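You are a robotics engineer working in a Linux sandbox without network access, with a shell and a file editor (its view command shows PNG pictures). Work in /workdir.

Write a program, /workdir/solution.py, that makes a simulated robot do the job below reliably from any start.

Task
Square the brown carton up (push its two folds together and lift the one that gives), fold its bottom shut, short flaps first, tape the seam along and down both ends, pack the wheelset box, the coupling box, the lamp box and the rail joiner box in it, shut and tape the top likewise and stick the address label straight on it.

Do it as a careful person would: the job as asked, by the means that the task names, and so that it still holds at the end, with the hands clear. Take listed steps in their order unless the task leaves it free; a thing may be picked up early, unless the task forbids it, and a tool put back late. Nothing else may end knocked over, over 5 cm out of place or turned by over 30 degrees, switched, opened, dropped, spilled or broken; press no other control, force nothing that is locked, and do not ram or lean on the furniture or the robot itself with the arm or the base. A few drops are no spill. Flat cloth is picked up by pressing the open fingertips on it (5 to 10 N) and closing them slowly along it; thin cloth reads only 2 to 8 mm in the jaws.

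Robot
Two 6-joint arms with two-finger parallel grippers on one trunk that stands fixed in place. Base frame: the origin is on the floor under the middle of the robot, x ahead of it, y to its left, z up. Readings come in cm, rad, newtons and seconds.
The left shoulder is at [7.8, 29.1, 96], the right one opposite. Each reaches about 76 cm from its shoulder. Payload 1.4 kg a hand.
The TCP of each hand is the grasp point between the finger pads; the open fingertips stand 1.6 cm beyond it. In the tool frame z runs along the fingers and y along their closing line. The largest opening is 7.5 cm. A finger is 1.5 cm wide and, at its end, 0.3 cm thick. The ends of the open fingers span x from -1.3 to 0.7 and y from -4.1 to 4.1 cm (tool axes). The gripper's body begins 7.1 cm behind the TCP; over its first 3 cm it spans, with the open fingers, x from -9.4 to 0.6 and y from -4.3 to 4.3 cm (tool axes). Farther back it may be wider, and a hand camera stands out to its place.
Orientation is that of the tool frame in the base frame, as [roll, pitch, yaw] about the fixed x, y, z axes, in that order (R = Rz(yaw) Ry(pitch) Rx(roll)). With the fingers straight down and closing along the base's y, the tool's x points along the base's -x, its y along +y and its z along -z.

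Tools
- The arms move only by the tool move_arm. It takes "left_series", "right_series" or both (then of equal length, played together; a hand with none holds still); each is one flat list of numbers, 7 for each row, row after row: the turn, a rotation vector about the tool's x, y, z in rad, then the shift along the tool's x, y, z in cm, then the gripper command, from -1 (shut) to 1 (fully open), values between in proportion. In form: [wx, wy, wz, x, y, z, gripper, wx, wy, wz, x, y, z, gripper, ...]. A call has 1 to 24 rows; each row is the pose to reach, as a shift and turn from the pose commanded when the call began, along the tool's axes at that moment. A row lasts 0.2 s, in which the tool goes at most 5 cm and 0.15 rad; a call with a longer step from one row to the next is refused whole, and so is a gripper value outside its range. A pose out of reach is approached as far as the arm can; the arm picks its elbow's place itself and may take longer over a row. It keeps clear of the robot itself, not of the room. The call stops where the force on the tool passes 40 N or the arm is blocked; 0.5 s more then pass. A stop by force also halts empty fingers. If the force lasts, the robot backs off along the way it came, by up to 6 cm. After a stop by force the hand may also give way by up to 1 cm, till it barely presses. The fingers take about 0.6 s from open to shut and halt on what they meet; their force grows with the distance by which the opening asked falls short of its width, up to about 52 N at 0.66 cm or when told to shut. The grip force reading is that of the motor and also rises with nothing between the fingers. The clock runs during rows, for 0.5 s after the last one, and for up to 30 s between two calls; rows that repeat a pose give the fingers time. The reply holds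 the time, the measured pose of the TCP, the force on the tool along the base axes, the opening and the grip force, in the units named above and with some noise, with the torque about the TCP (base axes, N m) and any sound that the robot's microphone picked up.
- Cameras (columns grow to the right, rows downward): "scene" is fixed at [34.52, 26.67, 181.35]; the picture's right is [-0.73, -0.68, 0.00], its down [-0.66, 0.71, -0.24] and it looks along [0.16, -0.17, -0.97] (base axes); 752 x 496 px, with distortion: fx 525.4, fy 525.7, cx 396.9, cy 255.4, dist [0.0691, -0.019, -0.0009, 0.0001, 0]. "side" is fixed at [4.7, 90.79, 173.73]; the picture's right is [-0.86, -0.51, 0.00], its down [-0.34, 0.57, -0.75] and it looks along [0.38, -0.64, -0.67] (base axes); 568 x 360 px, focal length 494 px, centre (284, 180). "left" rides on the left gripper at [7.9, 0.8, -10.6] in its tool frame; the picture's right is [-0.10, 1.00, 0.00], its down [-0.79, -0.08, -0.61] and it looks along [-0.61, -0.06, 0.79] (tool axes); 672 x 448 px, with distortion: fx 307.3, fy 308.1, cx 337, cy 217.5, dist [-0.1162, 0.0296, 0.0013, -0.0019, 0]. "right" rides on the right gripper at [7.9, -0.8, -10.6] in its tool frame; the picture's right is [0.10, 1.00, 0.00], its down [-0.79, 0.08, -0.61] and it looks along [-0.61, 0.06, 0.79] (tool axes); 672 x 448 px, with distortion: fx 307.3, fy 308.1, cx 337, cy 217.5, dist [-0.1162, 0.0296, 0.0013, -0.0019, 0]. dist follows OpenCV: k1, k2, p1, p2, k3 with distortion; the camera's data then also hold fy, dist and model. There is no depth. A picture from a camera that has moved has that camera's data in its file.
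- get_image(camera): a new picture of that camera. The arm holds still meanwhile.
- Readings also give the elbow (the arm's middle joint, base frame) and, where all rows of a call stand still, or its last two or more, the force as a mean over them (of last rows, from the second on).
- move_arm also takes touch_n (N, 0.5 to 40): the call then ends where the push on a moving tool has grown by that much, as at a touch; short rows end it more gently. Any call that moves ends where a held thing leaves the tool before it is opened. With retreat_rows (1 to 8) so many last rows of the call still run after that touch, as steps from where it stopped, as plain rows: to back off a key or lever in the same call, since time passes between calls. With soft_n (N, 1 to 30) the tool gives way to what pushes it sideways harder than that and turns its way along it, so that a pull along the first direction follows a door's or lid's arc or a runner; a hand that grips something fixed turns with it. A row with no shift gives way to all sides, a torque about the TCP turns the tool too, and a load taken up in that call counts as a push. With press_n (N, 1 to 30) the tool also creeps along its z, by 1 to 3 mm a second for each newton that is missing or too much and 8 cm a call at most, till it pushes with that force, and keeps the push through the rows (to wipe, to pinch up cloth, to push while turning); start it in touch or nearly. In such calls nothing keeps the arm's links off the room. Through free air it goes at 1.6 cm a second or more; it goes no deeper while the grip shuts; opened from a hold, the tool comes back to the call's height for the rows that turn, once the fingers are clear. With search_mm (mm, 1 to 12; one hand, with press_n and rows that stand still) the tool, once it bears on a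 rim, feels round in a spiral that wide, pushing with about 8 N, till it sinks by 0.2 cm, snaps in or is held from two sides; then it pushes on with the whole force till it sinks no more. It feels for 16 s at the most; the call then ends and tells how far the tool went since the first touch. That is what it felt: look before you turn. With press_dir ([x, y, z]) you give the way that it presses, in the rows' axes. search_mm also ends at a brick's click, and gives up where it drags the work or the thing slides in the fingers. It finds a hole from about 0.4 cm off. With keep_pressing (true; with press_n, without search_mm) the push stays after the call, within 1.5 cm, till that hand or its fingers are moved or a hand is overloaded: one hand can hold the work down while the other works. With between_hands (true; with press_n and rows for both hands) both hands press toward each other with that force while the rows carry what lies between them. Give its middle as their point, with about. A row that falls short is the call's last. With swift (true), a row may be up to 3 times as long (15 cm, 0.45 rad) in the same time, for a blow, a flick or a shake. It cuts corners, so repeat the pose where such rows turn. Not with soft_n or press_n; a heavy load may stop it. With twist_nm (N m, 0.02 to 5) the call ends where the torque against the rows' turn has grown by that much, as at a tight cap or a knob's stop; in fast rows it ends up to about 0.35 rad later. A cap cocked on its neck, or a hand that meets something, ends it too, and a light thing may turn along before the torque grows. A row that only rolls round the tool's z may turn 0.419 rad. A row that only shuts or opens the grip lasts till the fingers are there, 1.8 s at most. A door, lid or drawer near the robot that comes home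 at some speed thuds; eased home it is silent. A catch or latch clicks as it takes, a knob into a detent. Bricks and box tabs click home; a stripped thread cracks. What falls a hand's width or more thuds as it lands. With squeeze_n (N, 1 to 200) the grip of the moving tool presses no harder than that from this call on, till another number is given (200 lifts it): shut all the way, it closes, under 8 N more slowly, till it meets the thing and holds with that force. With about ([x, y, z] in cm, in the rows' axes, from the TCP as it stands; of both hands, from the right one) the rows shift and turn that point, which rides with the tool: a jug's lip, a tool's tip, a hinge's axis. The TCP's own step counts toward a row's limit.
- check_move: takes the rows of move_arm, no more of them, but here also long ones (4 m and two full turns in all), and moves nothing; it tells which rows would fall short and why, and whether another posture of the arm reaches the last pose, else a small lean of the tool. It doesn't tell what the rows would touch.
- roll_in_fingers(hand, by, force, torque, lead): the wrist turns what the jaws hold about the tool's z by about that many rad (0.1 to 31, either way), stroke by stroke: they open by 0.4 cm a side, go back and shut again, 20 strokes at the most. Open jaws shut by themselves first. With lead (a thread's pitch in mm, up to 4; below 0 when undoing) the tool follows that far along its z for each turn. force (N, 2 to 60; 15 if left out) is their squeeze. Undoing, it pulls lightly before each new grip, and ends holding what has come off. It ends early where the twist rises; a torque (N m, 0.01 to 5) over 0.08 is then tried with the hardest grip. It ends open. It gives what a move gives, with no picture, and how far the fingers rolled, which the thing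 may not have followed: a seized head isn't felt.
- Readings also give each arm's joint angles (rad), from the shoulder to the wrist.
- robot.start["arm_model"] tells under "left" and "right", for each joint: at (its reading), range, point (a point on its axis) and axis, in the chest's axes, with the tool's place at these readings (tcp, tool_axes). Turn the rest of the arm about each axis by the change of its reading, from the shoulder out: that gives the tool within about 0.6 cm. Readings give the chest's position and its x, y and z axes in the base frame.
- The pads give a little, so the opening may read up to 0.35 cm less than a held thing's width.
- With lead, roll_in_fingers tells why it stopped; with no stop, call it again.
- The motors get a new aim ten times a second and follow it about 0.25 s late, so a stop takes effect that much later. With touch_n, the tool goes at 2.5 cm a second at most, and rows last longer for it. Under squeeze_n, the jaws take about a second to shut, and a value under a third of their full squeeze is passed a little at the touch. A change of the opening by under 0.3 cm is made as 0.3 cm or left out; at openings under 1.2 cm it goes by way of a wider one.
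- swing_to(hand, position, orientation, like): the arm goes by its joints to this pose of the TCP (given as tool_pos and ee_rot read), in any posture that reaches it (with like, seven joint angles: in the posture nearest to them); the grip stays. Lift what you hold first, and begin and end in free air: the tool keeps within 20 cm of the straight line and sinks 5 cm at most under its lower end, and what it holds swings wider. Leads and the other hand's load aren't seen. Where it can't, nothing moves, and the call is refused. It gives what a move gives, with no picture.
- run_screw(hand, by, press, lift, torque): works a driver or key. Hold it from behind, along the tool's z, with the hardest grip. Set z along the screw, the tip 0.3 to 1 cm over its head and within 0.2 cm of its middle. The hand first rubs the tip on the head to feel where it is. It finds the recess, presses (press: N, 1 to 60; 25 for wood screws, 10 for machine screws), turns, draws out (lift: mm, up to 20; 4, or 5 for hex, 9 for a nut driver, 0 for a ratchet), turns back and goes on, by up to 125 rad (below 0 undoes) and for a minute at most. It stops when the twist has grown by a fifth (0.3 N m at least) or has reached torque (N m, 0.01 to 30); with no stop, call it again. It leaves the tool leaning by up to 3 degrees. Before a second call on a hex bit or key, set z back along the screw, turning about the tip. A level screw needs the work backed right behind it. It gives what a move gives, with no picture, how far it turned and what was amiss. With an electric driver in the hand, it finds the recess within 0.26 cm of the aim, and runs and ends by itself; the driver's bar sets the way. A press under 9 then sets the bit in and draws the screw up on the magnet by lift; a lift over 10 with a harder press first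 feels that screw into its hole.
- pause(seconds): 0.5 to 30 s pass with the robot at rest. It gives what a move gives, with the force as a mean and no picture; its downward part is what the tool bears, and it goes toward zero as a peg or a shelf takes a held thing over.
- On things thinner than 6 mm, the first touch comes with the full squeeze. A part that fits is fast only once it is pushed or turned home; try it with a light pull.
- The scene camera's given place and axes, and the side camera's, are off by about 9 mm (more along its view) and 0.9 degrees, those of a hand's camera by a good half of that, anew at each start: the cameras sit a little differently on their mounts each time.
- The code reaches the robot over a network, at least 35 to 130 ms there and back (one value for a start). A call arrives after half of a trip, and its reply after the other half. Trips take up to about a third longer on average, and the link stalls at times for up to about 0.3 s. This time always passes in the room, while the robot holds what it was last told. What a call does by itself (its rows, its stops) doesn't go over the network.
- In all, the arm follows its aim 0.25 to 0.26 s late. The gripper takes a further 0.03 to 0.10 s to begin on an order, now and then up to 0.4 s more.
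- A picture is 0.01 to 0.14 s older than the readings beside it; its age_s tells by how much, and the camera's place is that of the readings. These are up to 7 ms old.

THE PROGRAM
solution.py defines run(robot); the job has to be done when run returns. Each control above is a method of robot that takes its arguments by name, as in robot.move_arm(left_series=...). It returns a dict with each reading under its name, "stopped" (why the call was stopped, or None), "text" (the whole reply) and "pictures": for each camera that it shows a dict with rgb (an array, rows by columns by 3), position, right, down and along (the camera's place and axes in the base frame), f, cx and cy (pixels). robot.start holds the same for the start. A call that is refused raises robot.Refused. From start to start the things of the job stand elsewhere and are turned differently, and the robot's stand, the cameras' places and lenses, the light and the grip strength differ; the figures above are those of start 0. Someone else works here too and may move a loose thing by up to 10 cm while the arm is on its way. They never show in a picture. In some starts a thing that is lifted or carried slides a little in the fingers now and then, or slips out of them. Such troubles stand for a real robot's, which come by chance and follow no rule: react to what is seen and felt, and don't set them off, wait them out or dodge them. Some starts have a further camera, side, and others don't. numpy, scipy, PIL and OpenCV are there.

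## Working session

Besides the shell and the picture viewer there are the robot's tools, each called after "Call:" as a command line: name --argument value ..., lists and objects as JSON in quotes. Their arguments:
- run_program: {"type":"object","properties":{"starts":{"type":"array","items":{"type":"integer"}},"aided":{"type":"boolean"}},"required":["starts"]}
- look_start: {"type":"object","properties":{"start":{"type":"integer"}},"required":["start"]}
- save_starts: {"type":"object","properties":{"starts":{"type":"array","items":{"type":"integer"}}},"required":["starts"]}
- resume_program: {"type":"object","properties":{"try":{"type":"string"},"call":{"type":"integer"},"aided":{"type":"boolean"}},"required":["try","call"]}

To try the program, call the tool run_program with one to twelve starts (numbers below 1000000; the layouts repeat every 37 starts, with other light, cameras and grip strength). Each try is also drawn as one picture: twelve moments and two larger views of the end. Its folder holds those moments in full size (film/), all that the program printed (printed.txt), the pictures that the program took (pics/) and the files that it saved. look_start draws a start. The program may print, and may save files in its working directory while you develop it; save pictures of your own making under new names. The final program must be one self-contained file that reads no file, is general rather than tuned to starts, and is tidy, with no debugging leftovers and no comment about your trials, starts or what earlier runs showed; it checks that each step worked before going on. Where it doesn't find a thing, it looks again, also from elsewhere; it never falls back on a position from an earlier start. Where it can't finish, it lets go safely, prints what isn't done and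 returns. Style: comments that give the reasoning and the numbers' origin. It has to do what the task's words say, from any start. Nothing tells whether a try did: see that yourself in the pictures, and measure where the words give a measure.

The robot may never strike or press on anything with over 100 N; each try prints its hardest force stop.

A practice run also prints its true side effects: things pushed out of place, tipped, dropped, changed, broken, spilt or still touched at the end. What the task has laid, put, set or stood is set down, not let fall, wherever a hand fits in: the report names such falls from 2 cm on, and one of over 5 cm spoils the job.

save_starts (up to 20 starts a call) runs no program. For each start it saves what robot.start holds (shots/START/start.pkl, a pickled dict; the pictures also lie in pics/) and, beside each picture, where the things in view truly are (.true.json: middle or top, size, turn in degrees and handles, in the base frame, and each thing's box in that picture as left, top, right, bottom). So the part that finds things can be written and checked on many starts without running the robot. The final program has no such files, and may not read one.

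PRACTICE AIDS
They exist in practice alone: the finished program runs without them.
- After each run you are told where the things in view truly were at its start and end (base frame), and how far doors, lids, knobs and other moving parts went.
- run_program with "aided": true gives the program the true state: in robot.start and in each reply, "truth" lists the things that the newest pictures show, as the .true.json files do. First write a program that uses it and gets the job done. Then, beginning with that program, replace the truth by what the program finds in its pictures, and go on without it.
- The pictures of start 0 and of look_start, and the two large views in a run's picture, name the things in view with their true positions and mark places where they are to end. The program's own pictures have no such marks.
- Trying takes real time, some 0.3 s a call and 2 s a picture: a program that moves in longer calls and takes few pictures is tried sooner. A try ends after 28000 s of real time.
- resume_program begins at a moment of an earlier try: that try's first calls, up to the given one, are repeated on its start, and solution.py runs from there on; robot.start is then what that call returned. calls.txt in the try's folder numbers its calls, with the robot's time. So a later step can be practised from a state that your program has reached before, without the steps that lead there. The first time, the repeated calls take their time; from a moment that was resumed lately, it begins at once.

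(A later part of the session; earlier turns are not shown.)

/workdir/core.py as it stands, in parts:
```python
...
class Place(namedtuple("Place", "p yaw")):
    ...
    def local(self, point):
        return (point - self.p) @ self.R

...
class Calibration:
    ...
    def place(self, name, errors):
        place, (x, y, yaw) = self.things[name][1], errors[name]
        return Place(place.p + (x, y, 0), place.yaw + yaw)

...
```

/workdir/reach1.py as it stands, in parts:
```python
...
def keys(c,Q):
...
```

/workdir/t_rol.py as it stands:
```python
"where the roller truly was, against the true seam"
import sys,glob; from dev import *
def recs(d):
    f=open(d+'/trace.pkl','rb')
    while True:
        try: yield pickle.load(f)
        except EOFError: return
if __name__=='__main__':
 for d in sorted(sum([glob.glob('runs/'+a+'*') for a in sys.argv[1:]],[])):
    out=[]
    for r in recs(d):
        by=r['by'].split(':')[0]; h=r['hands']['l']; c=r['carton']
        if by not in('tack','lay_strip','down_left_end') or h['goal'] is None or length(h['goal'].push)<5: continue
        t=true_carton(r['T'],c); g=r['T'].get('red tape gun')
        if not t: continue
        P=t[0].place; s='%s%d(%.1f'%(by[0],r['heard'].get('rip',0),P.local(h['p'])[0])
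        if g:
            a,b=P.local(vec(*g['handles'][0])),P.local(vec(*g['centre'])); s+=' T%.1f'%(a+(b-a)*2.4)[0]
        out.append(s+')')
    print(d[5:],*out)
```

```bash
cd /workdir && python3 - <<'E'
from t_rol import *
for x in recs('runs/098_start94'):
    if 172<=x['n']<=252:
        h=x['hands']['l']; c=x['carton']
        print(x['n'], x.get('by'), dict(x.get('heard')), np.round(c.place.local(h['p']),1), sorted(c.taped))
E
```

```text
173 try_travel:557 {} [-18.   36.3  -5.2] []
175 grasp_gun:1630 {} [-18.   36.3 -11.2] []
176 grasp_gun:1631 {} [-17.8  36.5 -11.1] []
177 take_gun:1686 {} [-18.   36.6  -5.2] []
180 try_travel:557 {} [-25.4  55.1  -2.2] []
182 tack:2351 {} [-25.4  55.1  -2.2] []
184 try_travel:557 {} [ 0.2  3.3 10. ] []
186 feel:532 {} [0.2 2.8 7.5] []
187 feel:536 {} [0.2 2.8 7. ] []
188 feel:536 {} [0.2 2.9 6.5] []
189 feel:536 {} [0.2 2.8 6.1] []
190 feel:536 {} [0.5 2.9 5.8] []
191 feel:536 {} [0.7 2.8 5.8] []
192 feel:539 {'rip': 1} [0.2 2.8 5.6] []
193 tack:2359 {'rip': 2} [0.1 9.6 5.4] []
194 down_left_end:2369 {} [ 0.1 14.1  3.6] []
195 feel:532 {} [ 0.1 13.1  3.5] []
196 feel:536 {} [ 0.1 12.7  3.5] []
197 feel:536 {} [ 0.1 12.3  3.5] []
198 feel:536 {} [ 0.  12.   3.5] []
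199 feel:536 {} [ 0.3 11.9  3.5] []
200 feel:539 {'rip': 1} [-0.  11.5  3.7] []
201 down_left_end:2372 {'rip': 1} [-0.2 11.4 -0.6] []
202 down_left_end:2374 {'snap': 1} [ 0.  11.9 -0.4] []
203 down_left_end:2378 {} [ 0.3 20.   9.9] ['left end']
204 tack:2360 {} [ 0.3 20.1 10. ] ['left end']
206 try_travel:557 {} [ 0.3 20.1 10. ] ['left end']
208 feel:532 {} [ 0.3 20.1 10. ] ['left end']
209 feel:536 {} [ 0.3 20.1 10. ] ['left end']
210 feel:536 {} [ 0.3 20.1 10. ] ['left end']
211 feel:536 {} [ 0.3 20.1 10. ] ['left end']
212 feel:536 {} [ 0.3 20.1 10. ] ['left end']
213 feel:539 {} [ 0.3 20.1 10. ] ['left end']
215 try_travel:557 {} [  0.2 -14.    7.4] ['left end']
216 lay_strip:2397 {} [  0.2 -14.2   0.2] ['left end']
218 feel:532 {} [  0.4 -13.4   0.3] ['left end']
219 feel:536 {} [  0.4 -12.6   0.2] ['left end']
220 feel:536 {} [  0.4 -12.3   0.2] ['left end']
221 feel:536 {} [  0.5 -12.2   0.2] ['left end']
222 feel:539 {} [  0.2 -11.6   0.1] ['left end']
223 lay_strip:2400 {'rip': 1} [ -0.  -11.5   4.1] ['left end']
224 lay_strip:2402 {} [-0.  -7.9  6.5] ['left end', 'right end']
226 lay_strip:2403 {'rip': 4} [-0.1  2.7  5.6] ['left end', 'right end']
227 lay_strip:2406 {} [0.  9.9 5.5] ['left end', 'right end']
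228 down_left_end:2369 {'snap': 1} [ 0.2 14.2  3.5] ['left end', 'right end', 'seam']
229 feel:532 {} [ 0.  13.2  3.4] ['left end', 'right end', 'seam']
230 feel:536 {} [ 0.1 12.9  3.4] ['left end', 'right end', 'seam']
231 feel:536 {} [ 0.1 12.4  3.5] ['left end', 'right end', 'seam']
232 feel:536 {} [ 0.1 12.   3.4] ['left end', 'right end', 'seam']
233 feel:536 {} [ 0.3 11.9  3.5] ['left end', 'right end', 'seam']
234 feel:539 {} [-0.5 11.   3.6] ['left end', 'right end', 'seam']
235 down_left_end:2372 {} [-0.4 11.  -0.5] ['left end', 'right end', 'seam']
236 down_left_end:2374 {} [-0.1 11.5 -0.4] ['left end', 'right end', 'seam']
237 down_left_end:2374 {} [ 0.4 12.   0. ] ['left end', 'right end', 'seam']
238 down_left_end:2378 {} [ 0.4 19.9 10. ] ['left end', 'right end', 'seam']
239 clear_hands:1403 {} [ 0.6 20.4 10.4] ['left end', 'right end', 'seam']
240 clear_hands:1420 {} [-3.  20.9 12.7] ['left end', 'right end', 'seam']
241 clear_hands:1420 {} [-3.  21.  12.6] ['left end', 'right end', 'seam']
242 try_travel:557 {} [-17.7  35.8  -5.5] ['left end', 'right end', 'seam']
243 lay_gun_down:1749 {} [-17.8  36.5  -9.6] ['left end', 'right end', 'seam']
244 lay_gun_down:1752 {} [-17.8  36.4 -10.4] ['left end', 'right end', 'seam']
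245 let_gun_go:1638 {} [-17.8  35.7 -10.7] ['left end', 'right end', 'seam']
246 let_gun_go:1639 {} [-17.9  35.6  -4.8] ['left end', 'right end', 'seam']
247 try_travel:557 {} [-32.   31.1   8.1] ['left end', 'right end', 'seam']
248 try_travel:557 {} [-31.9  31.1   8.1] ['left end', 'right end', 'seam']
252 try_travel:557 {} [-3.6 14.5 -1. ] ['left end', 'right end', 'seam']
```

View /workdir/runs/098_start94/pics/282_scene.png

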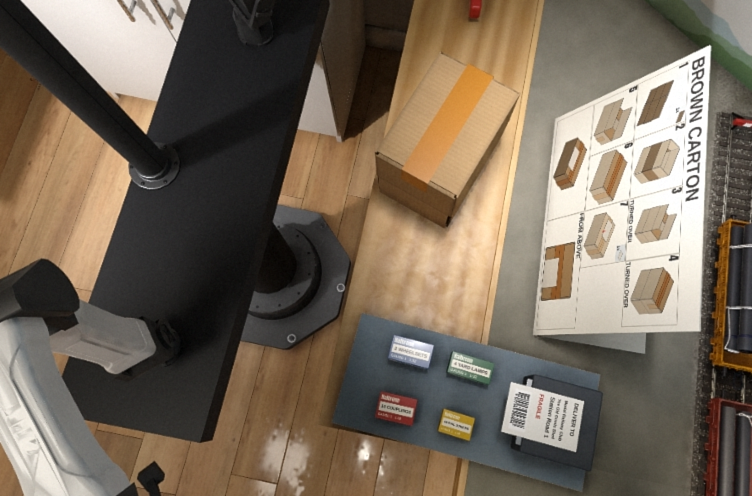

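```bash
cd /workdir && cat > t_snap.py <<'E'
import sys,glob
from t_rol import *
for d in sorted(sum([glob.glob('runs/'+a+'*') for a in sys.argv[1:]],[])):
    out=[];cur=None
    try:
      for x in recs(d):
        by=x['by'].split(':')[0]; h=x['hands']['l']; c=x['carton']
        if by=='down_left_end' and cur is None: cur=['%.1f'%c.place.local(prev['hands']['l']['p'])[1]+'/%.1f'%c.place.local(prev['hands']['l']['p'])[2]]
        if cur is not None:
            if by in('down_left_end','feel'):
                s=('r%d'%x['heard']['rip'] if x['heard'].get('rip') else '')+('S' if x['heard'].get('snap') else '')
                if by=='down_left_end': cur.append(s or '-')
                elif s: cur.append('f'+s)
            else: out.append(' '.join(cur)); cur=None
        prev=x
    except Exception as e: out.append(repr(e))
    print(d[5:],' | '.join(out))
E
python3 t_snap.py 096 097 098
```

```text
096_start0 9.4/5.8 r1 fr1 r1 S - | 10.0/5.9 - fr1 - S - | 9.6/5.9 - fr1 r1 S - | 10.0/5.9 - fr1 r1 S -
096_start1 9.8/5.8 - fr1 r1 S - | 9.9/5.7 - fr1 r1 S - | 9.9/5.6 - fr1 r1 S - | 10.0/5.5 - fr1 r1 S -
096_start21 9.7/5.7 - fr1 r1 S - | 10.0/5.6 - fr1 r1 S - | 9.7/5.6 - fr1 r1 r2S - | 9.9/5.6 - fr1 r1 r1S -
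096_start3 9.7/5.9 - fr1 r1 S - | 10.0/5.9 - fr1 r1 S -
096_start32 9.6/6.0 - fr1 r1 S - | 9.8/6.1 - fr1 r1 S -
096_start33 9.6/5.8 - fr1 r1 S - | 10.0/5.7 - fr1 r1 S - | 9.7/5.7 - fr1 r1 S - | 10.0/5.6 - fr1 r1 S -
096_start36 9.6/5.9 - fr1 r1 S - | 10.0/6.0 - fr1 r1 S - | 9.7/5.9 - fr1 r2 S - | 10.0/5.8 - fr1 r1 S -
096_start5 9.4/5.7 - fr1 r1 S - | 9.9/5.6 - fr1 r1 S -
096_start6 9.7/6.2 - fr1 r1 S - | 9.8/6.1 - fr1 r1 S - | 9.6/6.1 - fr1 r1 S - | 9.9/6.3 - fr1 r1 S -
096_start7 9.9/6.0 - fr1 r1 S - | 9.8/6.0 - fr1 r1 S - | 9.6/5.9 - fr1 r1 S - | 10.1/5.9 - fr1 r1 S -
097_start3 
097_start5 9.5/5.6 - fr1 r1 S - | 9.8/5.6 - fr1 - S - | 9.8/4.8 - - - - - | 9.4/5.6 r1 fr1 r1 S - | 9.9/5.5 - fr1 r1 S -
097_start82 9.7/5.9 - fr1 r1 S - | 9.8/5.9 - fr1 r1 S - | 9.7/5.7 - fr1 r1 S - | 10.0/5.9 - fr1 r1 r1S -
097_start84 9.5/6.0 - fr1 r1 S - | 10.0/6.1 - fr1 r1 S - | 9.6/5.9 - fr1 r1 S - | 9.7/5.9 - fr1 r1 S -
097_start86 9.6/6.0 - fr1 r1 S - | 9.9/6.0 - fr1 r1 S - | 9.6/5.9 - fr1 r1 S - | 9.8/5.9 - fr1 r1 r1S -
097_start87 9.5/6.0 - fr1 r1 S - | 9.8/6.0 - fr1 r1 S - | 9.5/5.9 - fr1 r1 S - | 9.7/6.0 - fr1 r1 S -
097_start88 9.5/6.0 - fr1 r1 S - | 9.5/6.0 - fr1 r1 S - | 9.5/5.9 - fr1 r1 S - | 9.7/5.8 - fr1 r1 S -
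097_start89 9.5/5.7 r1 fr1 r1 S - | 9.8/5.6 - fr1 r1 S - | 9.4/5.5 r1 fr1 r1 S - | 9.7/5.5 r1 fr1 r1 S -
097_start90 9.3/5.8 - fr1 r1 S - | 9.8/5.7 - fr1 r1 S - | 9.4/5.6 - fr1 r1 S - | 9.8/5.6 - fr1 r1 S -
097_start91 9.6/5.8 - fr1 r1 S - | 9.9/5.8 - fr1 r1 S - | 9.9/5.7 - fr1 r1 S - | 10.1/5.8 - fr1 r1 S -
098_start102 9.5/6.0 - fr1 r1 S - | 9.8/6.0 - fr1 r1 S - | 9.5/5.8 - fr1 r1 S - | 10.0/5.9 - fr1 r1 S -
098_start103 9.6/6.1 - fr1 r1 S - | 9.8/6.1 - fr1 r1 S - | 9.7/6.0 - fr1 r1 S - | 10.0/6.1 - fr1 r1 S -
098_start104 9.6/5.6 - fr1 r1 S - | 9.9/5.7 - fr1 r1 S - | 9.6/5.5 - fr1 r1 S - | 10.0/5.5 - fr1 r1 S -
098_start3 9.6/6.0 - fr1 r1 S - | 10.2/5.9 - fr1 r1 S - | 9.7/5.9 - fr1 r1 S - | 10.1/5.8 - fr1 r1 S -
098_start92 9.7/6.1 r1 fr1 r1 S - | 9.9/6.0 - fr1 r1 S - | 9.6/5.9 r1 fr1 r1 r1S - | 10.0/5.9 - fr1 r1 r1S -
098_start93 9.4/5.7 - fr1 r1 S - | 9.8/5.8 - fr1 r1 S - | 9.4/5.6 - fr1 r1 S - | 9.9/5.8 - fr1 r1 S -
098_start94 9.6/5.4 - fr1 r1 S - | 9.9/5.5 S - - - - | 9.4/5.3 - fr1 r1 S - | 10.0/5.4 - fr1 r1 S -
098_start96 9.7/5.7 - fr1 r1 S - | 9.8/5.6 - fr1 r1 S - | 9.4/5.6 - fr1 r1 S - | 9.9/5.6 - fr1 r1 S -
098_start98 9.6/5.6 - fr1 r1 S - | 9.9/5.5 - fr1 r1 S - | 9.5/5.5 - fr1 r1 S - | 9.9/5.4 - fr1 r1 S -
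098_start99 9.7/5.8 - fr1 r1 S - | 9.9/5.7 - fr1 r1 S - | 9.4/5.6 r1 fr1 r1 S - | 9.8/5.7 - fr1 r1 S -
```

```bash
cd /workdir && sed -n 20,45p runs/097_start5/log.txt; for s in 93 98 104 3; do echo == $s; grep -n -B4 -A8 "Once more" runs/098_start$s/log.txt | cut -c1-170; done
```

```text
    123 true [44.7 14.1 91.9] -4 s-3 n-0 fnan l78 rnan tilt 0 | err [0.2 0.1] -1 s+1 l+2 r+nan
[5] call 124 t326 fold the long flaps of the bottom
    139 true [44.9 14.1 91.9] -20 s-3 n-0 fnan l78 rnan tilt 0 | err [0.1 0.1] 0 s+1
    157 true [44.5 13.7 91.9] -19 s-3 n-0 fnan l83 rnan tilt 0 | err [0.3 0. ] 0 n-2 f+nan
    170 true [45.5 13.6 91.9] -20 s-0 n39 fnan l86 rnan tilt 0 | err [ 0.1 -0.1] 1 n+1 f+nan
[6] call 171 t431 tape the bottom
    gun offset [-0.4, 0.2, -0.1] 0.45
    gun offset [-0.4, 0.2, -0.1] 0.45
    gun offset [-0.1, 0.1, 0.0] 0.46
    gun offset [0.0, 0.3, -0.4] 0.47
    244 true [44.8 13.3 91.9] -17 s-0 n90 fnan l90 rnan tilt 0 | err [0.1 0. ] 0
[7] call 245 t575 turn the carton over
    261 true [45.1 24.9 87.6] -14 s0 n1 f0 l-0 r-0 tilt 0 | err [0.1 0.2] 0
    278 true [45.1 24.8 84.7] -13 s0 n1 f0 l-0 rnan tilt 0 | err [0.1 0.2] -0
[8] call 279 t648 pack the wheelset box
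    wheelset box [35.5  2.9] 40 err [0.1 0.1]
    wheelset box [49.5 28.8] 77 err [0. 0.]
   find_box wheelset box calls 2 err [0. 0.]
    314 true [45.2 24.9 84.7] -13 s0 n1 f0 l-0 rnan tilt 0 | err [0.2 0.2] -0
[9] call 315 t712 pack the coupling box
    coupling box [35.3  2.8] 40 err [0. 0.]
    coupling box [47.7 19.7] 77 err [0.3 0.1]
   find_box coupling box calls 2 err [0.3 0.1]
    350 true [45.2 24.9 84.7] -13 s0 n1 f0 l-0 rnan tilt 0 | err [0.2 0.1] 0
[10] call 351 t776 pack the lamp box
    lamp box [35.5  2.7] 39 err [-0.  0.]
== 93
39-    343 true [46.7 25.5 84.7] -12 s0 n1 f0 l0 rnan tilt 0 | err [ 0.3 -0.1] 1
40-[9] call 344 t794 pack the coupling box
41-    coupling box [43.9  2.8] 56 err [ 0.2 -0. ]
42-    coupling box [49.3  4.9] 56 err [ 0.2 -0.1]
43:Once more, since there is no way for the left hand to [50.  6. 86.].
44-   snag at call 365
45-    371 true [46.7 25.5 84.7] -12 s0 n1 f0 l0 rnan tilt 0 | err [ 0.3 -0.1] 1 s-0 n+1 f-0 l+0 r+nan
46-    coupling box [49.3  4.9] 56 err [ 0.2 -0.1]
47-   find_box coupling box calls 1 err [ 0.2 -0.1]
48-    coupling box [43.9  3. ] 55 err [ 0.3 -0. ]
49-    coupling box [49.  20.2] 79 err [-0.1  0.2]
50-   find_box coupling box calls 2 err [-0.1  0.2]
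51-    407 true [46.7 25.5 84.7] -12 s0 n1 f0 l0 rnan tilt 0 | err [ 0.3 -0.1] 1
== 98
37-   find_box wheelset box calls 2 err [0.  0.1]
38-    318 true [44.8 25.2 84.7] -12 s0 n1 f0 l0 rnan tilt 0 | err [0.  0.1] 0
39-[9] call 319 t723 pack the coupling box
40-    coupling box [35.   3.3] 39 err [-0.2  0.1]
41:Once more, since nothing was felt where it should be.
42-   snag at call 349
43-    356 true [44.8 25.2 84.7] -12 s0 n1 f0 l0 rnan tilt 0 | err [0.  0.1] 0 s-0 n-1 f-0 l-2 r+nan
44-    coupling box [34.9  3.5] 39 err [-0.2  0.1]
45-   find_box coupling box calls 2 err [-0.2  0.1]
46-    coupling box [46.8 20.1] 79 err [-0.   0.4]
47-   find_box coupling box calls 2 err [-0.   0.4]
48-    389 true [44.8 25.2 84.7] -12 s0 n1 f0 l0 rnan tilt 0 | err [0.  0.1] 0
49-[10] call 390 t868 pack the lamp box
== 104
54-    441 true [47.8 16.3 84.7] -22 s0 n0 fnan l0 rnan tilt 0 | err [-0.  -0.1] -0
55-    450 true [47.8 16.4 84.7] -23 s0 n0 fnan l47 rnan tilt 0 | err [ 0. -0.] 1 s-0 l+2 r+nan
56-    459 true [47.8 16.5 84.7] -23 s0 n0 fnan l47 rnan tilt 0 | err [0. 0.] 1 s-2 l+2 r+nan
57-    469 true [47.8 16.5 84.7] -23 s0 n0 fnan l75 rnan tilt 0 | err [-0.1 -0.3] 1 s-0 l-2 r+nan
58:Once more, since a short flap stands up again.
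59-   snag at call 469
60-    475 true [47.8 16.5 84.7] -23 s0 n0 fnan l75 rnan tilt 0 | err [-0.1 -0.3] 1 s-0 n-0 f+nan l-2 r+nan
61-    485 true [47.8 16.5 84.7] -23 s0 n0 fnan l78 rnan tilt 0 | err [-0.2 -0.3] 1 s-0 l-5 r+nan
62-[13] call 486 t1069 fold the long flaps of the top
63-    504 true [47.9 16.6 84.7] -22 s0 n0 fnan l86 rnan tilt 0 | err [-0.1 -0.3] 1 n-0 f+nan
64-    517 true [48.4 16.4 84.7] -22 s0 n40 fnan l86 rnan tilt 0 | err [-0.2 -0.1] 0 n+2 f+nan
65-[14] call 518 t1142 tape the top
66-    gun offset [0.2, 0.3, -0.3] 0.45
== 3
56-    lamp box [ 60.3 -17.5] -18 err [0.1 0.3]
57-    lamp box [ 60.4 -17.6] -18 err [0.1 0.2]
58-## drew 437 lamp box [ 60.3 -17.6] -18 -> [ 60.4 -17.6] -18 ease 0.2
59-    lamp box [40.8  7.2] 37 err [0.  0.2]
60:Once more, since the fingers missed the lamp box.
61-   snag at call 459
62-    466 true [45.9 29.7 84.7] -15 s0 n1 f0 l0 r-2 tilt 0 | err [0.1 0.2] -1 s-0 n+1 f-0 l+0 r-0
63-    lamp box [50.3  5.4] 37 err [0.  0.2]
64-   find_box lamp box calls 1 err [0.  0.2]
65-    lamp box [41.1  7.5] 41 err [0.1 0.2]
66-    lamp box [45.5 34.4] 74 err [ 0.3 -0.2]
67-   find_box lamp box calls 2 err [ 0.3 -0.2]
68-    503 true [45.8 29.8 84.7] -16 s0 n1 f0 l0 r-2 tilt 0 | err [0.1 0.2] -1
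```

```bash
cd /workdir && grep -n -B6 -A10 "Once more" runs/097_start5/log.txt | cut -c1-170; python3 - <<'E'
from t_rol import *
for x in recs('runs/098_start98'):
    if 336<=x['n']<=357:
        h=x['hands']['l']; c=x['carton']; T=x['T'].get('coupling box') or {}
        print(x['n'], x.get('by'), dict(x.get('heard')), np.round(h['p'],1), np.round(c.place.local(h['p']),1), h.get('width'), T.get('centre'))
print(x.keys(), h.keys())
E
```

```text
61-    491 true [47.6 16.  84.7] -21 s0 n1 fnan l86 rnan tilt 0 | err [ 0.3 -0.1] 1 n-3 f+nan
62-    504 true [48.5 15.6 84.7] -21 s0 n40 fnan l86 rnan tilt 0 | err [0.1 0.1] 1 n+0 f+nan
63-[14] call 505 t1121 tape the top
64-    gun offset [-0.4, -0.1, -1.5] 0.31
65-    gun offset [1.0, -0.1, -1.8] 0.38
66-    gun offset [1.2, 0.1, -1.8] 0.37
67:Once more, since the tape wasn't cut.
68-   snag at call 538
69-    549 true [48.6 15.6 84.7] -20 s0 n53 fnan l87 rnan tilt 0 | err [0.  0.2] 0 s-0 n+2 f+nan l-4 r+nan
70-    gun [39.9 52. ] 101 err [0.1 0.8]
71-    gun offset [-0.7, 0.2, 0.2] 0.47
72-    gun offset [-0.7, 0.2, 0.2] 0.47
73-    gun offset [-0.7, 0.3, 0.1] 0.46
74-    gun offset [0.0, 0.3, -0.1] 0.46
75-    626 true [48.5 15.6 84.7] -20 s0 n90 fnan l90 rnan tilt 0 | err [0.2 0. ] 0
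76-[15] call 627 t1356 put the tape gun back
77-[16] call 635 t1371 stick the label on
337 grasp_box:2472 {} [33.9  2.4 81.5] [ -6.2 -24.6  -3.2] None [35.2, 3.2, 81.2]
338 grasp_box:2473 {} [33.9  2.4 81.5] [ -6.2 -24.6  -3.3] None [35.1, 3.3, 81.2]
339 grasp_box:2484 {} [33.9  2.5 85.8] [ -6.2 -24.6   1. ] None [35.0, 3.4, 85.5]
340 try_travel:557 {} [ 45.   18.9 100. ] [ 1.4 -6.4 15.2] None [45.1, 20.1, 100.0]
342 put_in:2600 {} [46.7 18.8 85.3] [ 3.1 -6.1  0.5] None [46.9, 20.2, 85.3]
343 feel:532 {} [46.6 18.8 83.6] [ 3.  -6.1 -1.2] None [46.9, 20.2, 83.7]
344 feel:536 {} [46.5 18.8 83.2] [ 3.  -6.1 -1.6] None [46.9, 20.2, 83.3]
345 feel:536 {} [46.6 18.7 83. ] [ 3.  -6.2 -1.8] None [46.9, 20.1, 83.1]
346 feel:536 {} [46.5 18.3 82.8] [ 3.  -6.5 -2. ] None [46.9, 19.7, 82.9]
347 feel:536 {} [46.5 18.  82.6] [ 3.1 -6.8 -2.2] None [46.8, 19.3, 82.7]
348 feel:536 {} [46.5 18.1 82.3] [ 3.1 -6.8 -2.4] None [46.9, 19.3, 82.6]
349 feel:536 {} [46.6 17.9 82.2] [ 3.2 -7.  -2.6] None [46.9, 19.2, 82.4]
350 clear_hands:1403 {} [46.6 17.7 82.4] [ 3.2 -7.2 -2.4] None [46.9, 19.2, 82.5]
351 clear_hands:1415 {} [ 44.9  19.  100.1] [ 1.3 -6.2 15.3] None [45.0, 20.3, 100.2]
352 clear_hands:1420 {} [ 43.9  20.4 105.7] [ 0.1 -5.  20.9] None [44.0, 21.6, 105.8]
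353 clear_hands:1420 {} [ 43.9  20.4 105.7] [ 0.1 -5.  20.9] None [44.0, 21.6, 105.8]
354 try_travel:557 {} [36.7 49.4 91.9] [-12.8  21.9   7.1] None [37.6, 49.2, 92.8]
355 try_travel:557 {} [36.6 49.3 91.9] [-12.8  21.9   7.1] None [37.6, 49.2, 92.8]
dict_keys(['n', 'by', 'heard', 'T', 't', 'carton', 'hands']) dict_keys(['goal', 'p', 'R', 'tip', 'cmd', 'w', 'F'])
```

```bash
cd /workdir && cat build.py; cat src/a_base.py src/b_arm.py
```

```text
import glob
open('/workdir/core.py','w').write(''.join(open(f).read() for f in sorted(glob.glob('/workdir/src/[a-z]_*.py'))))
"""Makes up the brown carton, packs the four boxes in it, tapes it and labels it.

Lengths are in cm, forces in N and angles in degrees unless they are joint angles (rad).
"""
import copy
import re
from collections import Counter, namedtuple
from functools import partial
from itertools import permutations, product

import cv2
import numpy as np
from scipy.spatial.transform import Rotation

X, Y, Z = np.eye(3)
LEVEL = np.eye(3)

# ---------------------------------------------------------------------------------------
# The things of the job, as measured on the bench
# ---------------------------------------------------------------------------------------

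BENCH = 80.0                  # height of the bench top

# The carton's own axes: x across it, y along the seam, z toward the open end.
HALF_X, HALF_Y = 7.25, 10.5   # half the inside; the walls' creases lie on their inner faces
CARD = 0.35                   # thickness of the card
MID_X, MID_Y = HALF_X + CARD / 2, HALF_Y + CARD / 2   # the flaps hinge in the card's middle
END = HALF_Y + CARD           # from the middle to the outside of an end wall
LONG_HINGE = 4.6              # from the middle of the walls to the long flaps' creases
SHORT_HINGE = 4.25            # the short flaps' creases lie one card lower
FLAP = 7.25                   # from crease to free edge
SHUT = LONG_HINGE + CARD / 2  # from the middle to the outside of a shut end
OPEN = LONG_HINGE + FLAP      # from the middle to the edges of an open end
TAPE = 4.8                    # width of the tape

BOXES = {                     # in the order of packing: colour, then length, width, height
    "wheelset box": ("blue", (7.0, 4.0, 3.4)),
    "coupling box": ("red", (6.2, 4.2, 2.4)),
    "lamp box": ("green", (7.2, 3.6, 2.8)),
    "rail joiner box": ("yellow", (5.2, 3.6, 2.6)),
}
BOARD = (42.0, 19.0, 1.4)     # carries the boxes and the label feeder
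LABEL = (11.4, 7.6)
LABEL_Z = 88.9                # it lies on top of its feeder...
OVERHANG = 2.4                # ...and one end stands out by this much


class Snag(Exception):
    """A step did not go as it should."""


# ---------------------------------------------------------------------------------------
# Small geometry
# ---------------------------------------------------------------------------------------

def vec(*values):
    return np.array(values, float)


def turn(rotvec):
    return Rotation.from_rotvec(rotvec).as_matrix()


def rotvec(R):
    return Rotation.from_matrix(R).as_rotvec()


def rx(angle):
    return turn(X * np.radians(angle))


def ry(angle):
    return turn(Y * np.radians(angle))


def rz(angle):
    return turn(Z * np.radians(angle))


def sin(angle):
    return np.sin(np.radians(angle))


def cos(angle):
    return np.cos(np.radians(angle))


def length(v):
    return np.linalg.norm(v, axis=-1)


def bearing(v):
    return np.degrees(np.arctan2(v[1], v[0]))


def fold_angle(angle, period=360):
    """The same direction, within half a period of zero."""
    return (angle + period / 2) % period - period / 2


def blend(R0, R1, share):
    return R0 @ turn(rotvec(R0.T @ R1) * np.clip(share, 0, 1))


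def aim(azimuth, tilt, roll=0):
    """Fingers tilted from straight down toward an azimuth. Unrolled, the camera is below."""
    return rz(azimuth) @ ry(-tilt) @ rz(roll) @ np.diag([-1.0, 1.0, -1.0])


class Place(namedtuple("Place", "p yaw")):
    """Where a thing stands and how it is turned about the vertical."""

    @property
    def R(self):
        return rz(self.yaw)

    def at(self, x, y, z):
        return self.p + self.R @ vec(x, y, z)

    def local(self, point):
        return (point - self.p) @ self.R

    def differs(self, other, distance, angle):
        return length(self.p - other.p) > distance or abs(self.yaw - other.yaw) > angle


Block = namedtuple("Block", "p R half")   # a cuboid: middle, axes, half its size


def block(place, middle, size):
    return Block(place.at(*middle), place.R, vec(*size) / 2)


def in_blocks(points, blocks):
    """The points in the axes of each block, as (..., block, 3), and the blocks' half sizes."""
    middles, axes, halves = (np.array(part) for part in zip(*blocks))
    return np.einsum("...bi,bij->...bj", points[..., None, :] - middles, axes), halves


def distances(points, blocks):
    """From each point to each block; below zero inside."""
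    local, halves = in_blocks(points, blocks)
    beyond = np.abs(local) - halves
    return length(np.maximum(beyond, 0)) + np.minimum(beyond.max(-1), 0)


# ---------------------------------------------------------------------------------------
# The arm: joints, give, bulk and routes. A hand's pose is that of its fingertips.
# ---------------------------------------------------------------------------------------

TIP = 1.6   # from the TCP to the fingertips

# From robot.start["arm_model"]: a turret, three joints in its plane, a sideways joint, a roll.
TURRET = vec(6, 30, 96)
SHOULDER_OFFSET, UPPER_ARM, ELBOW_OFFSET, FOREARM, WRIST_LINK = 2.0, 26.4, 6.0, 24.5, 7.4
WRIST_TO_TIP = vec(4.4, 0, 16.63 + TIP)
LOWEST = vec(-2.583, -1.536, 0.035, -1.536, 0.035, -2.059)
HIGHEST = vec(3.019, 2.059, 3.054, 1.536, 3.107, 2.059)
HOME = vec(0, 0.473, 1.62, 1.052, 1.571, 0)
# N cm per rad, from how far each joint reads off its command under a known push.
STIFFNESS = vec(25000, 25000, 25000, 1150, 1150, 1100)
# About how many cm the hand moves for a rad of each joint.
LEVERS = vec(45, 45, 35, 24, 18, 10)
LINK_RADIUS = 4.2


class Arm:
    """Side is +1 for left. The errors are each joint's true angle when it reads nought, and
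    then how far the TCP is from its reading at the home posture, which is next to nothing."""

    def __init__(self, side, errors=np.zeros(9)):
        self.side, self.zero, self.turret = side, errors[:6], TURRET * (1, side, 1)
        tips, axes, _ = self.forward(np.array([HOME - self.zero, HOME]))
        read, true = tips - TIP * axes[..., 2]
        self.turret = self.turret + read - true + errors[6:]

    def forward(self, joints):
        """Fingertips, tool axes and points along the forearm and wrist."""
        q = np.moveaxis(joints + self.zero, -1, 0)[..., None]
        out = X * np.cos(q[0]) - Y * np.sin(q[0])
        sideways = X * np.sin(q[0]) + Y * np.cos(q[0])

        def link(from_upright):
            return out * np.sin(from_upright) + Z * np.cos(from_upright)

        forearm, last = q[1] + q[2], q[1] + q[2] + q[3]
        elbow = (self.turret + SHOULDER_OFFSET * out + UPPER_ARM * link(q[1])
                 + ELBOW_OFFSET * link(forearm - np.pi / 2))
        bend = elbow + FOREARM * link(forearm)
        wrist = bend + WRIST_LINK * link(last)
        z = link(last) * np.sin(q[4]) - sideways * np.cos(q[4])
        unrolled = link(last + np.pi / 2)
        x = unrolled * np.cos(q[5]) - np.cross(z, unrolled) * np.sin(q[5])
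        R = np.stack([x, np.cross(z, x), z], -1)
        # The last two points stand for the motor that sticks out on the back of the wrist.
        links = [elbow + (bend - elbow) * share for share in (0, 0.25, 0.5, 0.75, 1)]
        links += [wrist, wrist - 5.5 * unrolled, (bend + wrist) / 2 - 5 * unrolled]
        return wrist + R @ WRIST_TO_TIP, R, np.stack(links, -2)

    def inverse(self, tip, R):
        """Joint angles for a pose, and how many rad of room are left (below zero: out of reach)."""
        x, z = R[..., 0], R[..., 2]
        wrist = tip - R @ WRIST_TO_TIP - self.turret
        azimuth = np.arctan2(wrist[..., 1], wrist[..., 0])
        c, s = np.cos(azimuth), np.sin(azimuth)
        last = np.arctan2(z[..., 0] * c + z[..., 1] * s, z[..., 2])
        sideways = np.arccos(np.clip(z[..., 0] * s - z[..., 1] * c, -1, 1))
        out = np.hypot(wrist[..., 0], wrist[..., 1]) - SHOULDER_OFFSET - WRIST_LINK * np.sin(last)
        up = wrist[..., 2] - WRIST_LINK * np.cos(last)
        span, lower = np.hypot(out, up), np.hypot(ELBOW_OFFSET, FOREARM)
        bend = np.arccos(np.clip((span**2 - UPPER_ARM**2 - lower**2) / (2 * UPPER_ARM * lower), -1, 1))
        shoulder = np.arctan2(out, up) - np.arctan2(lower * np.sin(bend), UPPER_ARM + lower * np.cos(bend))
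        elbow = bend + np.arctan2(ELBOW_OFFSET, FOREARM)
        unrolled = np.stack([np.cos(last) * c, np.cos(last) * s, -np.sin(last)], -1)
        roll = np.arctan2((np.cross(x, unrolled) * z).sum(-1), (x * unrolled).sum(-1))
        pitch = fold_angle(last - shoulder - elbow, 2 * np.pi)
        joints = np.stack([-azimuth, shoulder, elbow, pitch, sideways, roll], -1) - self.zero
        room = np.minimum(joints - LOWEST, HIGHEST - joints).min(-1)
        # The arm is stretched at 51.6 cm; the last centimetre is of no use.
        return joints, np.minimum(room, (50.5 - span) * 0.08)

    def brace(self, joints, loads):
        """The angles to command so that the soft joints, bent by the loads, come to the
        given ones. A load is a point in the tool's axes and the force that acts on it."""
        tips, axes, _ = self.forward(np.vstack([joints, joints + 1e-4 * np.eye(6)]))
        work = sum((tips + axes @ point) @ force for point, force in loads)
        return joints - (work[1:] - work[0]) / 1e-4 / STIFFNESS

    def carry(self, view, joints, mount):
        """A view of the hand's camera, put where this arm and the error of its mount have it."""
        (read_tip, read_R, _), (tip, R, _) = Arm(self.side).forward(joints), self.forward(joints)
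        eye = tip + R @ ((view.eye - read_tip) @ read_R + mount[:3])
        return view.moved(np.append(eye - view.eye, rotvec(R @ turn(mount[3:]) @ read_R.T)))

    def bulk(self, joints, gap, cargo=()):
        """The arm as balls: their middles and radii. Cargo is rows of x, y, z, radius."""
        tip, R, links = self.forward(joints)
        balls = np.vstack([np.pad(hand_points(gap), ((0, 0), (0, 1))), np.reshape(cargo, (-1, 4))])
        middles = tip[..., None, :] + np.einsum("...ij,kj->...ki", R, balls[:, :3])
        return (np.concatenate([middles, links], -2),
                np.append(balls[:, 3], [LINK_RADIUS] * links.shape[-2]))


def hand_points(gap):
    """Points on the outside of a hand that is open by gap, in its axes."""
    points = []
    for back in (0, 1.5, 3, 5, 7, 8.6):
        # A finger is a plate: one edge straight, one slanted, thicker toward its root.
        thick, slanted = 0.3 + 0.22 * back, -1.3 - 0.94 * back
        for x, y in ((0.7, thick), ((0.7 + slanted) / 2, thick), (slanted, 0.3 * thick)):
            points += [(x, gap / 2 + y, -back), (x, -gap / 2 - y, -back)]
    points += [(x, y, z) for x in (0.6, -4.4, -9.4) for y in (-4.3, 0, 4.3) for z in (-8.7, -11.7)]
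    points += [(x, y, z) for x in (7, 10.5) for y in (-2.3, 2.3) for z in (-11.3, -15)]   # camera
    points += [(3, 0, -13), (5, 0, -13)]                                                  # its stalk
    points += [(-4.4 + 3.3 * cos(a), 3.3 * sin(a), z) for a in range(0, 360, 60)          # motor
               for z in (-15, -19, -22)]
    return np.array(points)


def air_between(balls, others):
    """The least gap between two lots of balls; the first may be given for many postures."""
    (middles, radii), (other_middles, other_radii) = balls, others
    return (length(middles[..., None, :] - other_middles) - radii[:, None] - other_radii).min((-2, -1))


def find_route(start, goal, shape, blocks, other, margin):
    """Joint postures from start to goal that keep shape(joints) a margin from the blocks and
    the other arm's balls, or None. Two trees of free moves grow till they meet."""
    def clearances(joints):
        middles, radii = shape(joints)
        to_blocks = (distances(middles, blocks) - radii[:, None]).min(1)
        return np.column_stack([to_blocks, air_between((middles, radii), other) - 1.5]), middles

    end_gaps, end_middles = clearances(np.array([start, goal]))

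    def walk(a, b):
        """The free part of the move from a to b, and whether that is all of it."""
        count = int(np.abs((b - a) * LEVERS).sum() / 2) + 1
        joints = a + (b - a) * np.arange(1, count + 1)[:, None] / count
        gaps, middles = clearances(joints)
        # Near an end that is closer to something than the margin, the need starts from
        # what that end has and grows with the distance from it.
        away = length(middles[:, None] - end_middles).max(-1)
        free = (gaps >= np.minimum(margin, (end_gaps - 0.25 + margin * away[..., None] / 12).min(1))).all(1)
        return joints[:count if free.all() else free.argmin()], free.all()

    def grow(tree, target):
        branch = min(tree, key=lambda b: np.abs((b[-1] - target) * LEVERS).sum())
        joints, arrived = walk(branch[-1], target)
        if len(joints):
            branch = branch + [joints[-1]]
            tree.append(branch)
        return branch, arrived

    if walk(start, goal)[1]:
        return [start, goal]
    chance = np.random.default_rng(0)
    # Stay in front of the trunk, with the elbow up.
    low = np.min([start, goal, np.maximum(LOWEST + 0.06, (-1.3, -0.8, 0, -2, 0, -3))], 0)
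    high = np.max([start, goal, np.minimum(HIGHEST - 0.06, (1.3, 1.5, 2.6, 2, 4, 3))], 0)
    trees = [[start]], [[goal]]
    for attempt in range(400):
        mine, theirs = trees[attempt % 2], trees[1 - attempt % 2]
        stride = chance.normal(size=6) * chance.choice([3, 8]) / LEVERS
        near, _ = grow(mine, np.clip(mine[chance.integers(len(mine))][-1] + stride, low, high))
        far, met = grow(theirs, near[-1])
        if met:
            break
    else:
        return None
    route = (near + far[-2::-1])[::-1 if attempt % 2 else 1]
    for _ in range(40):   # cut the detours
        i, j = sorted(chance.integers(len(route) - 1, size=2))
        a, b = (route[k] + (route[k + 1] - route[k]) * chance.random() for k in (i, j))
        if i < j and walk(a, b)[1]:
            route = route[:i + 1] + [a, b] + route[j + 1:]
    return route
```

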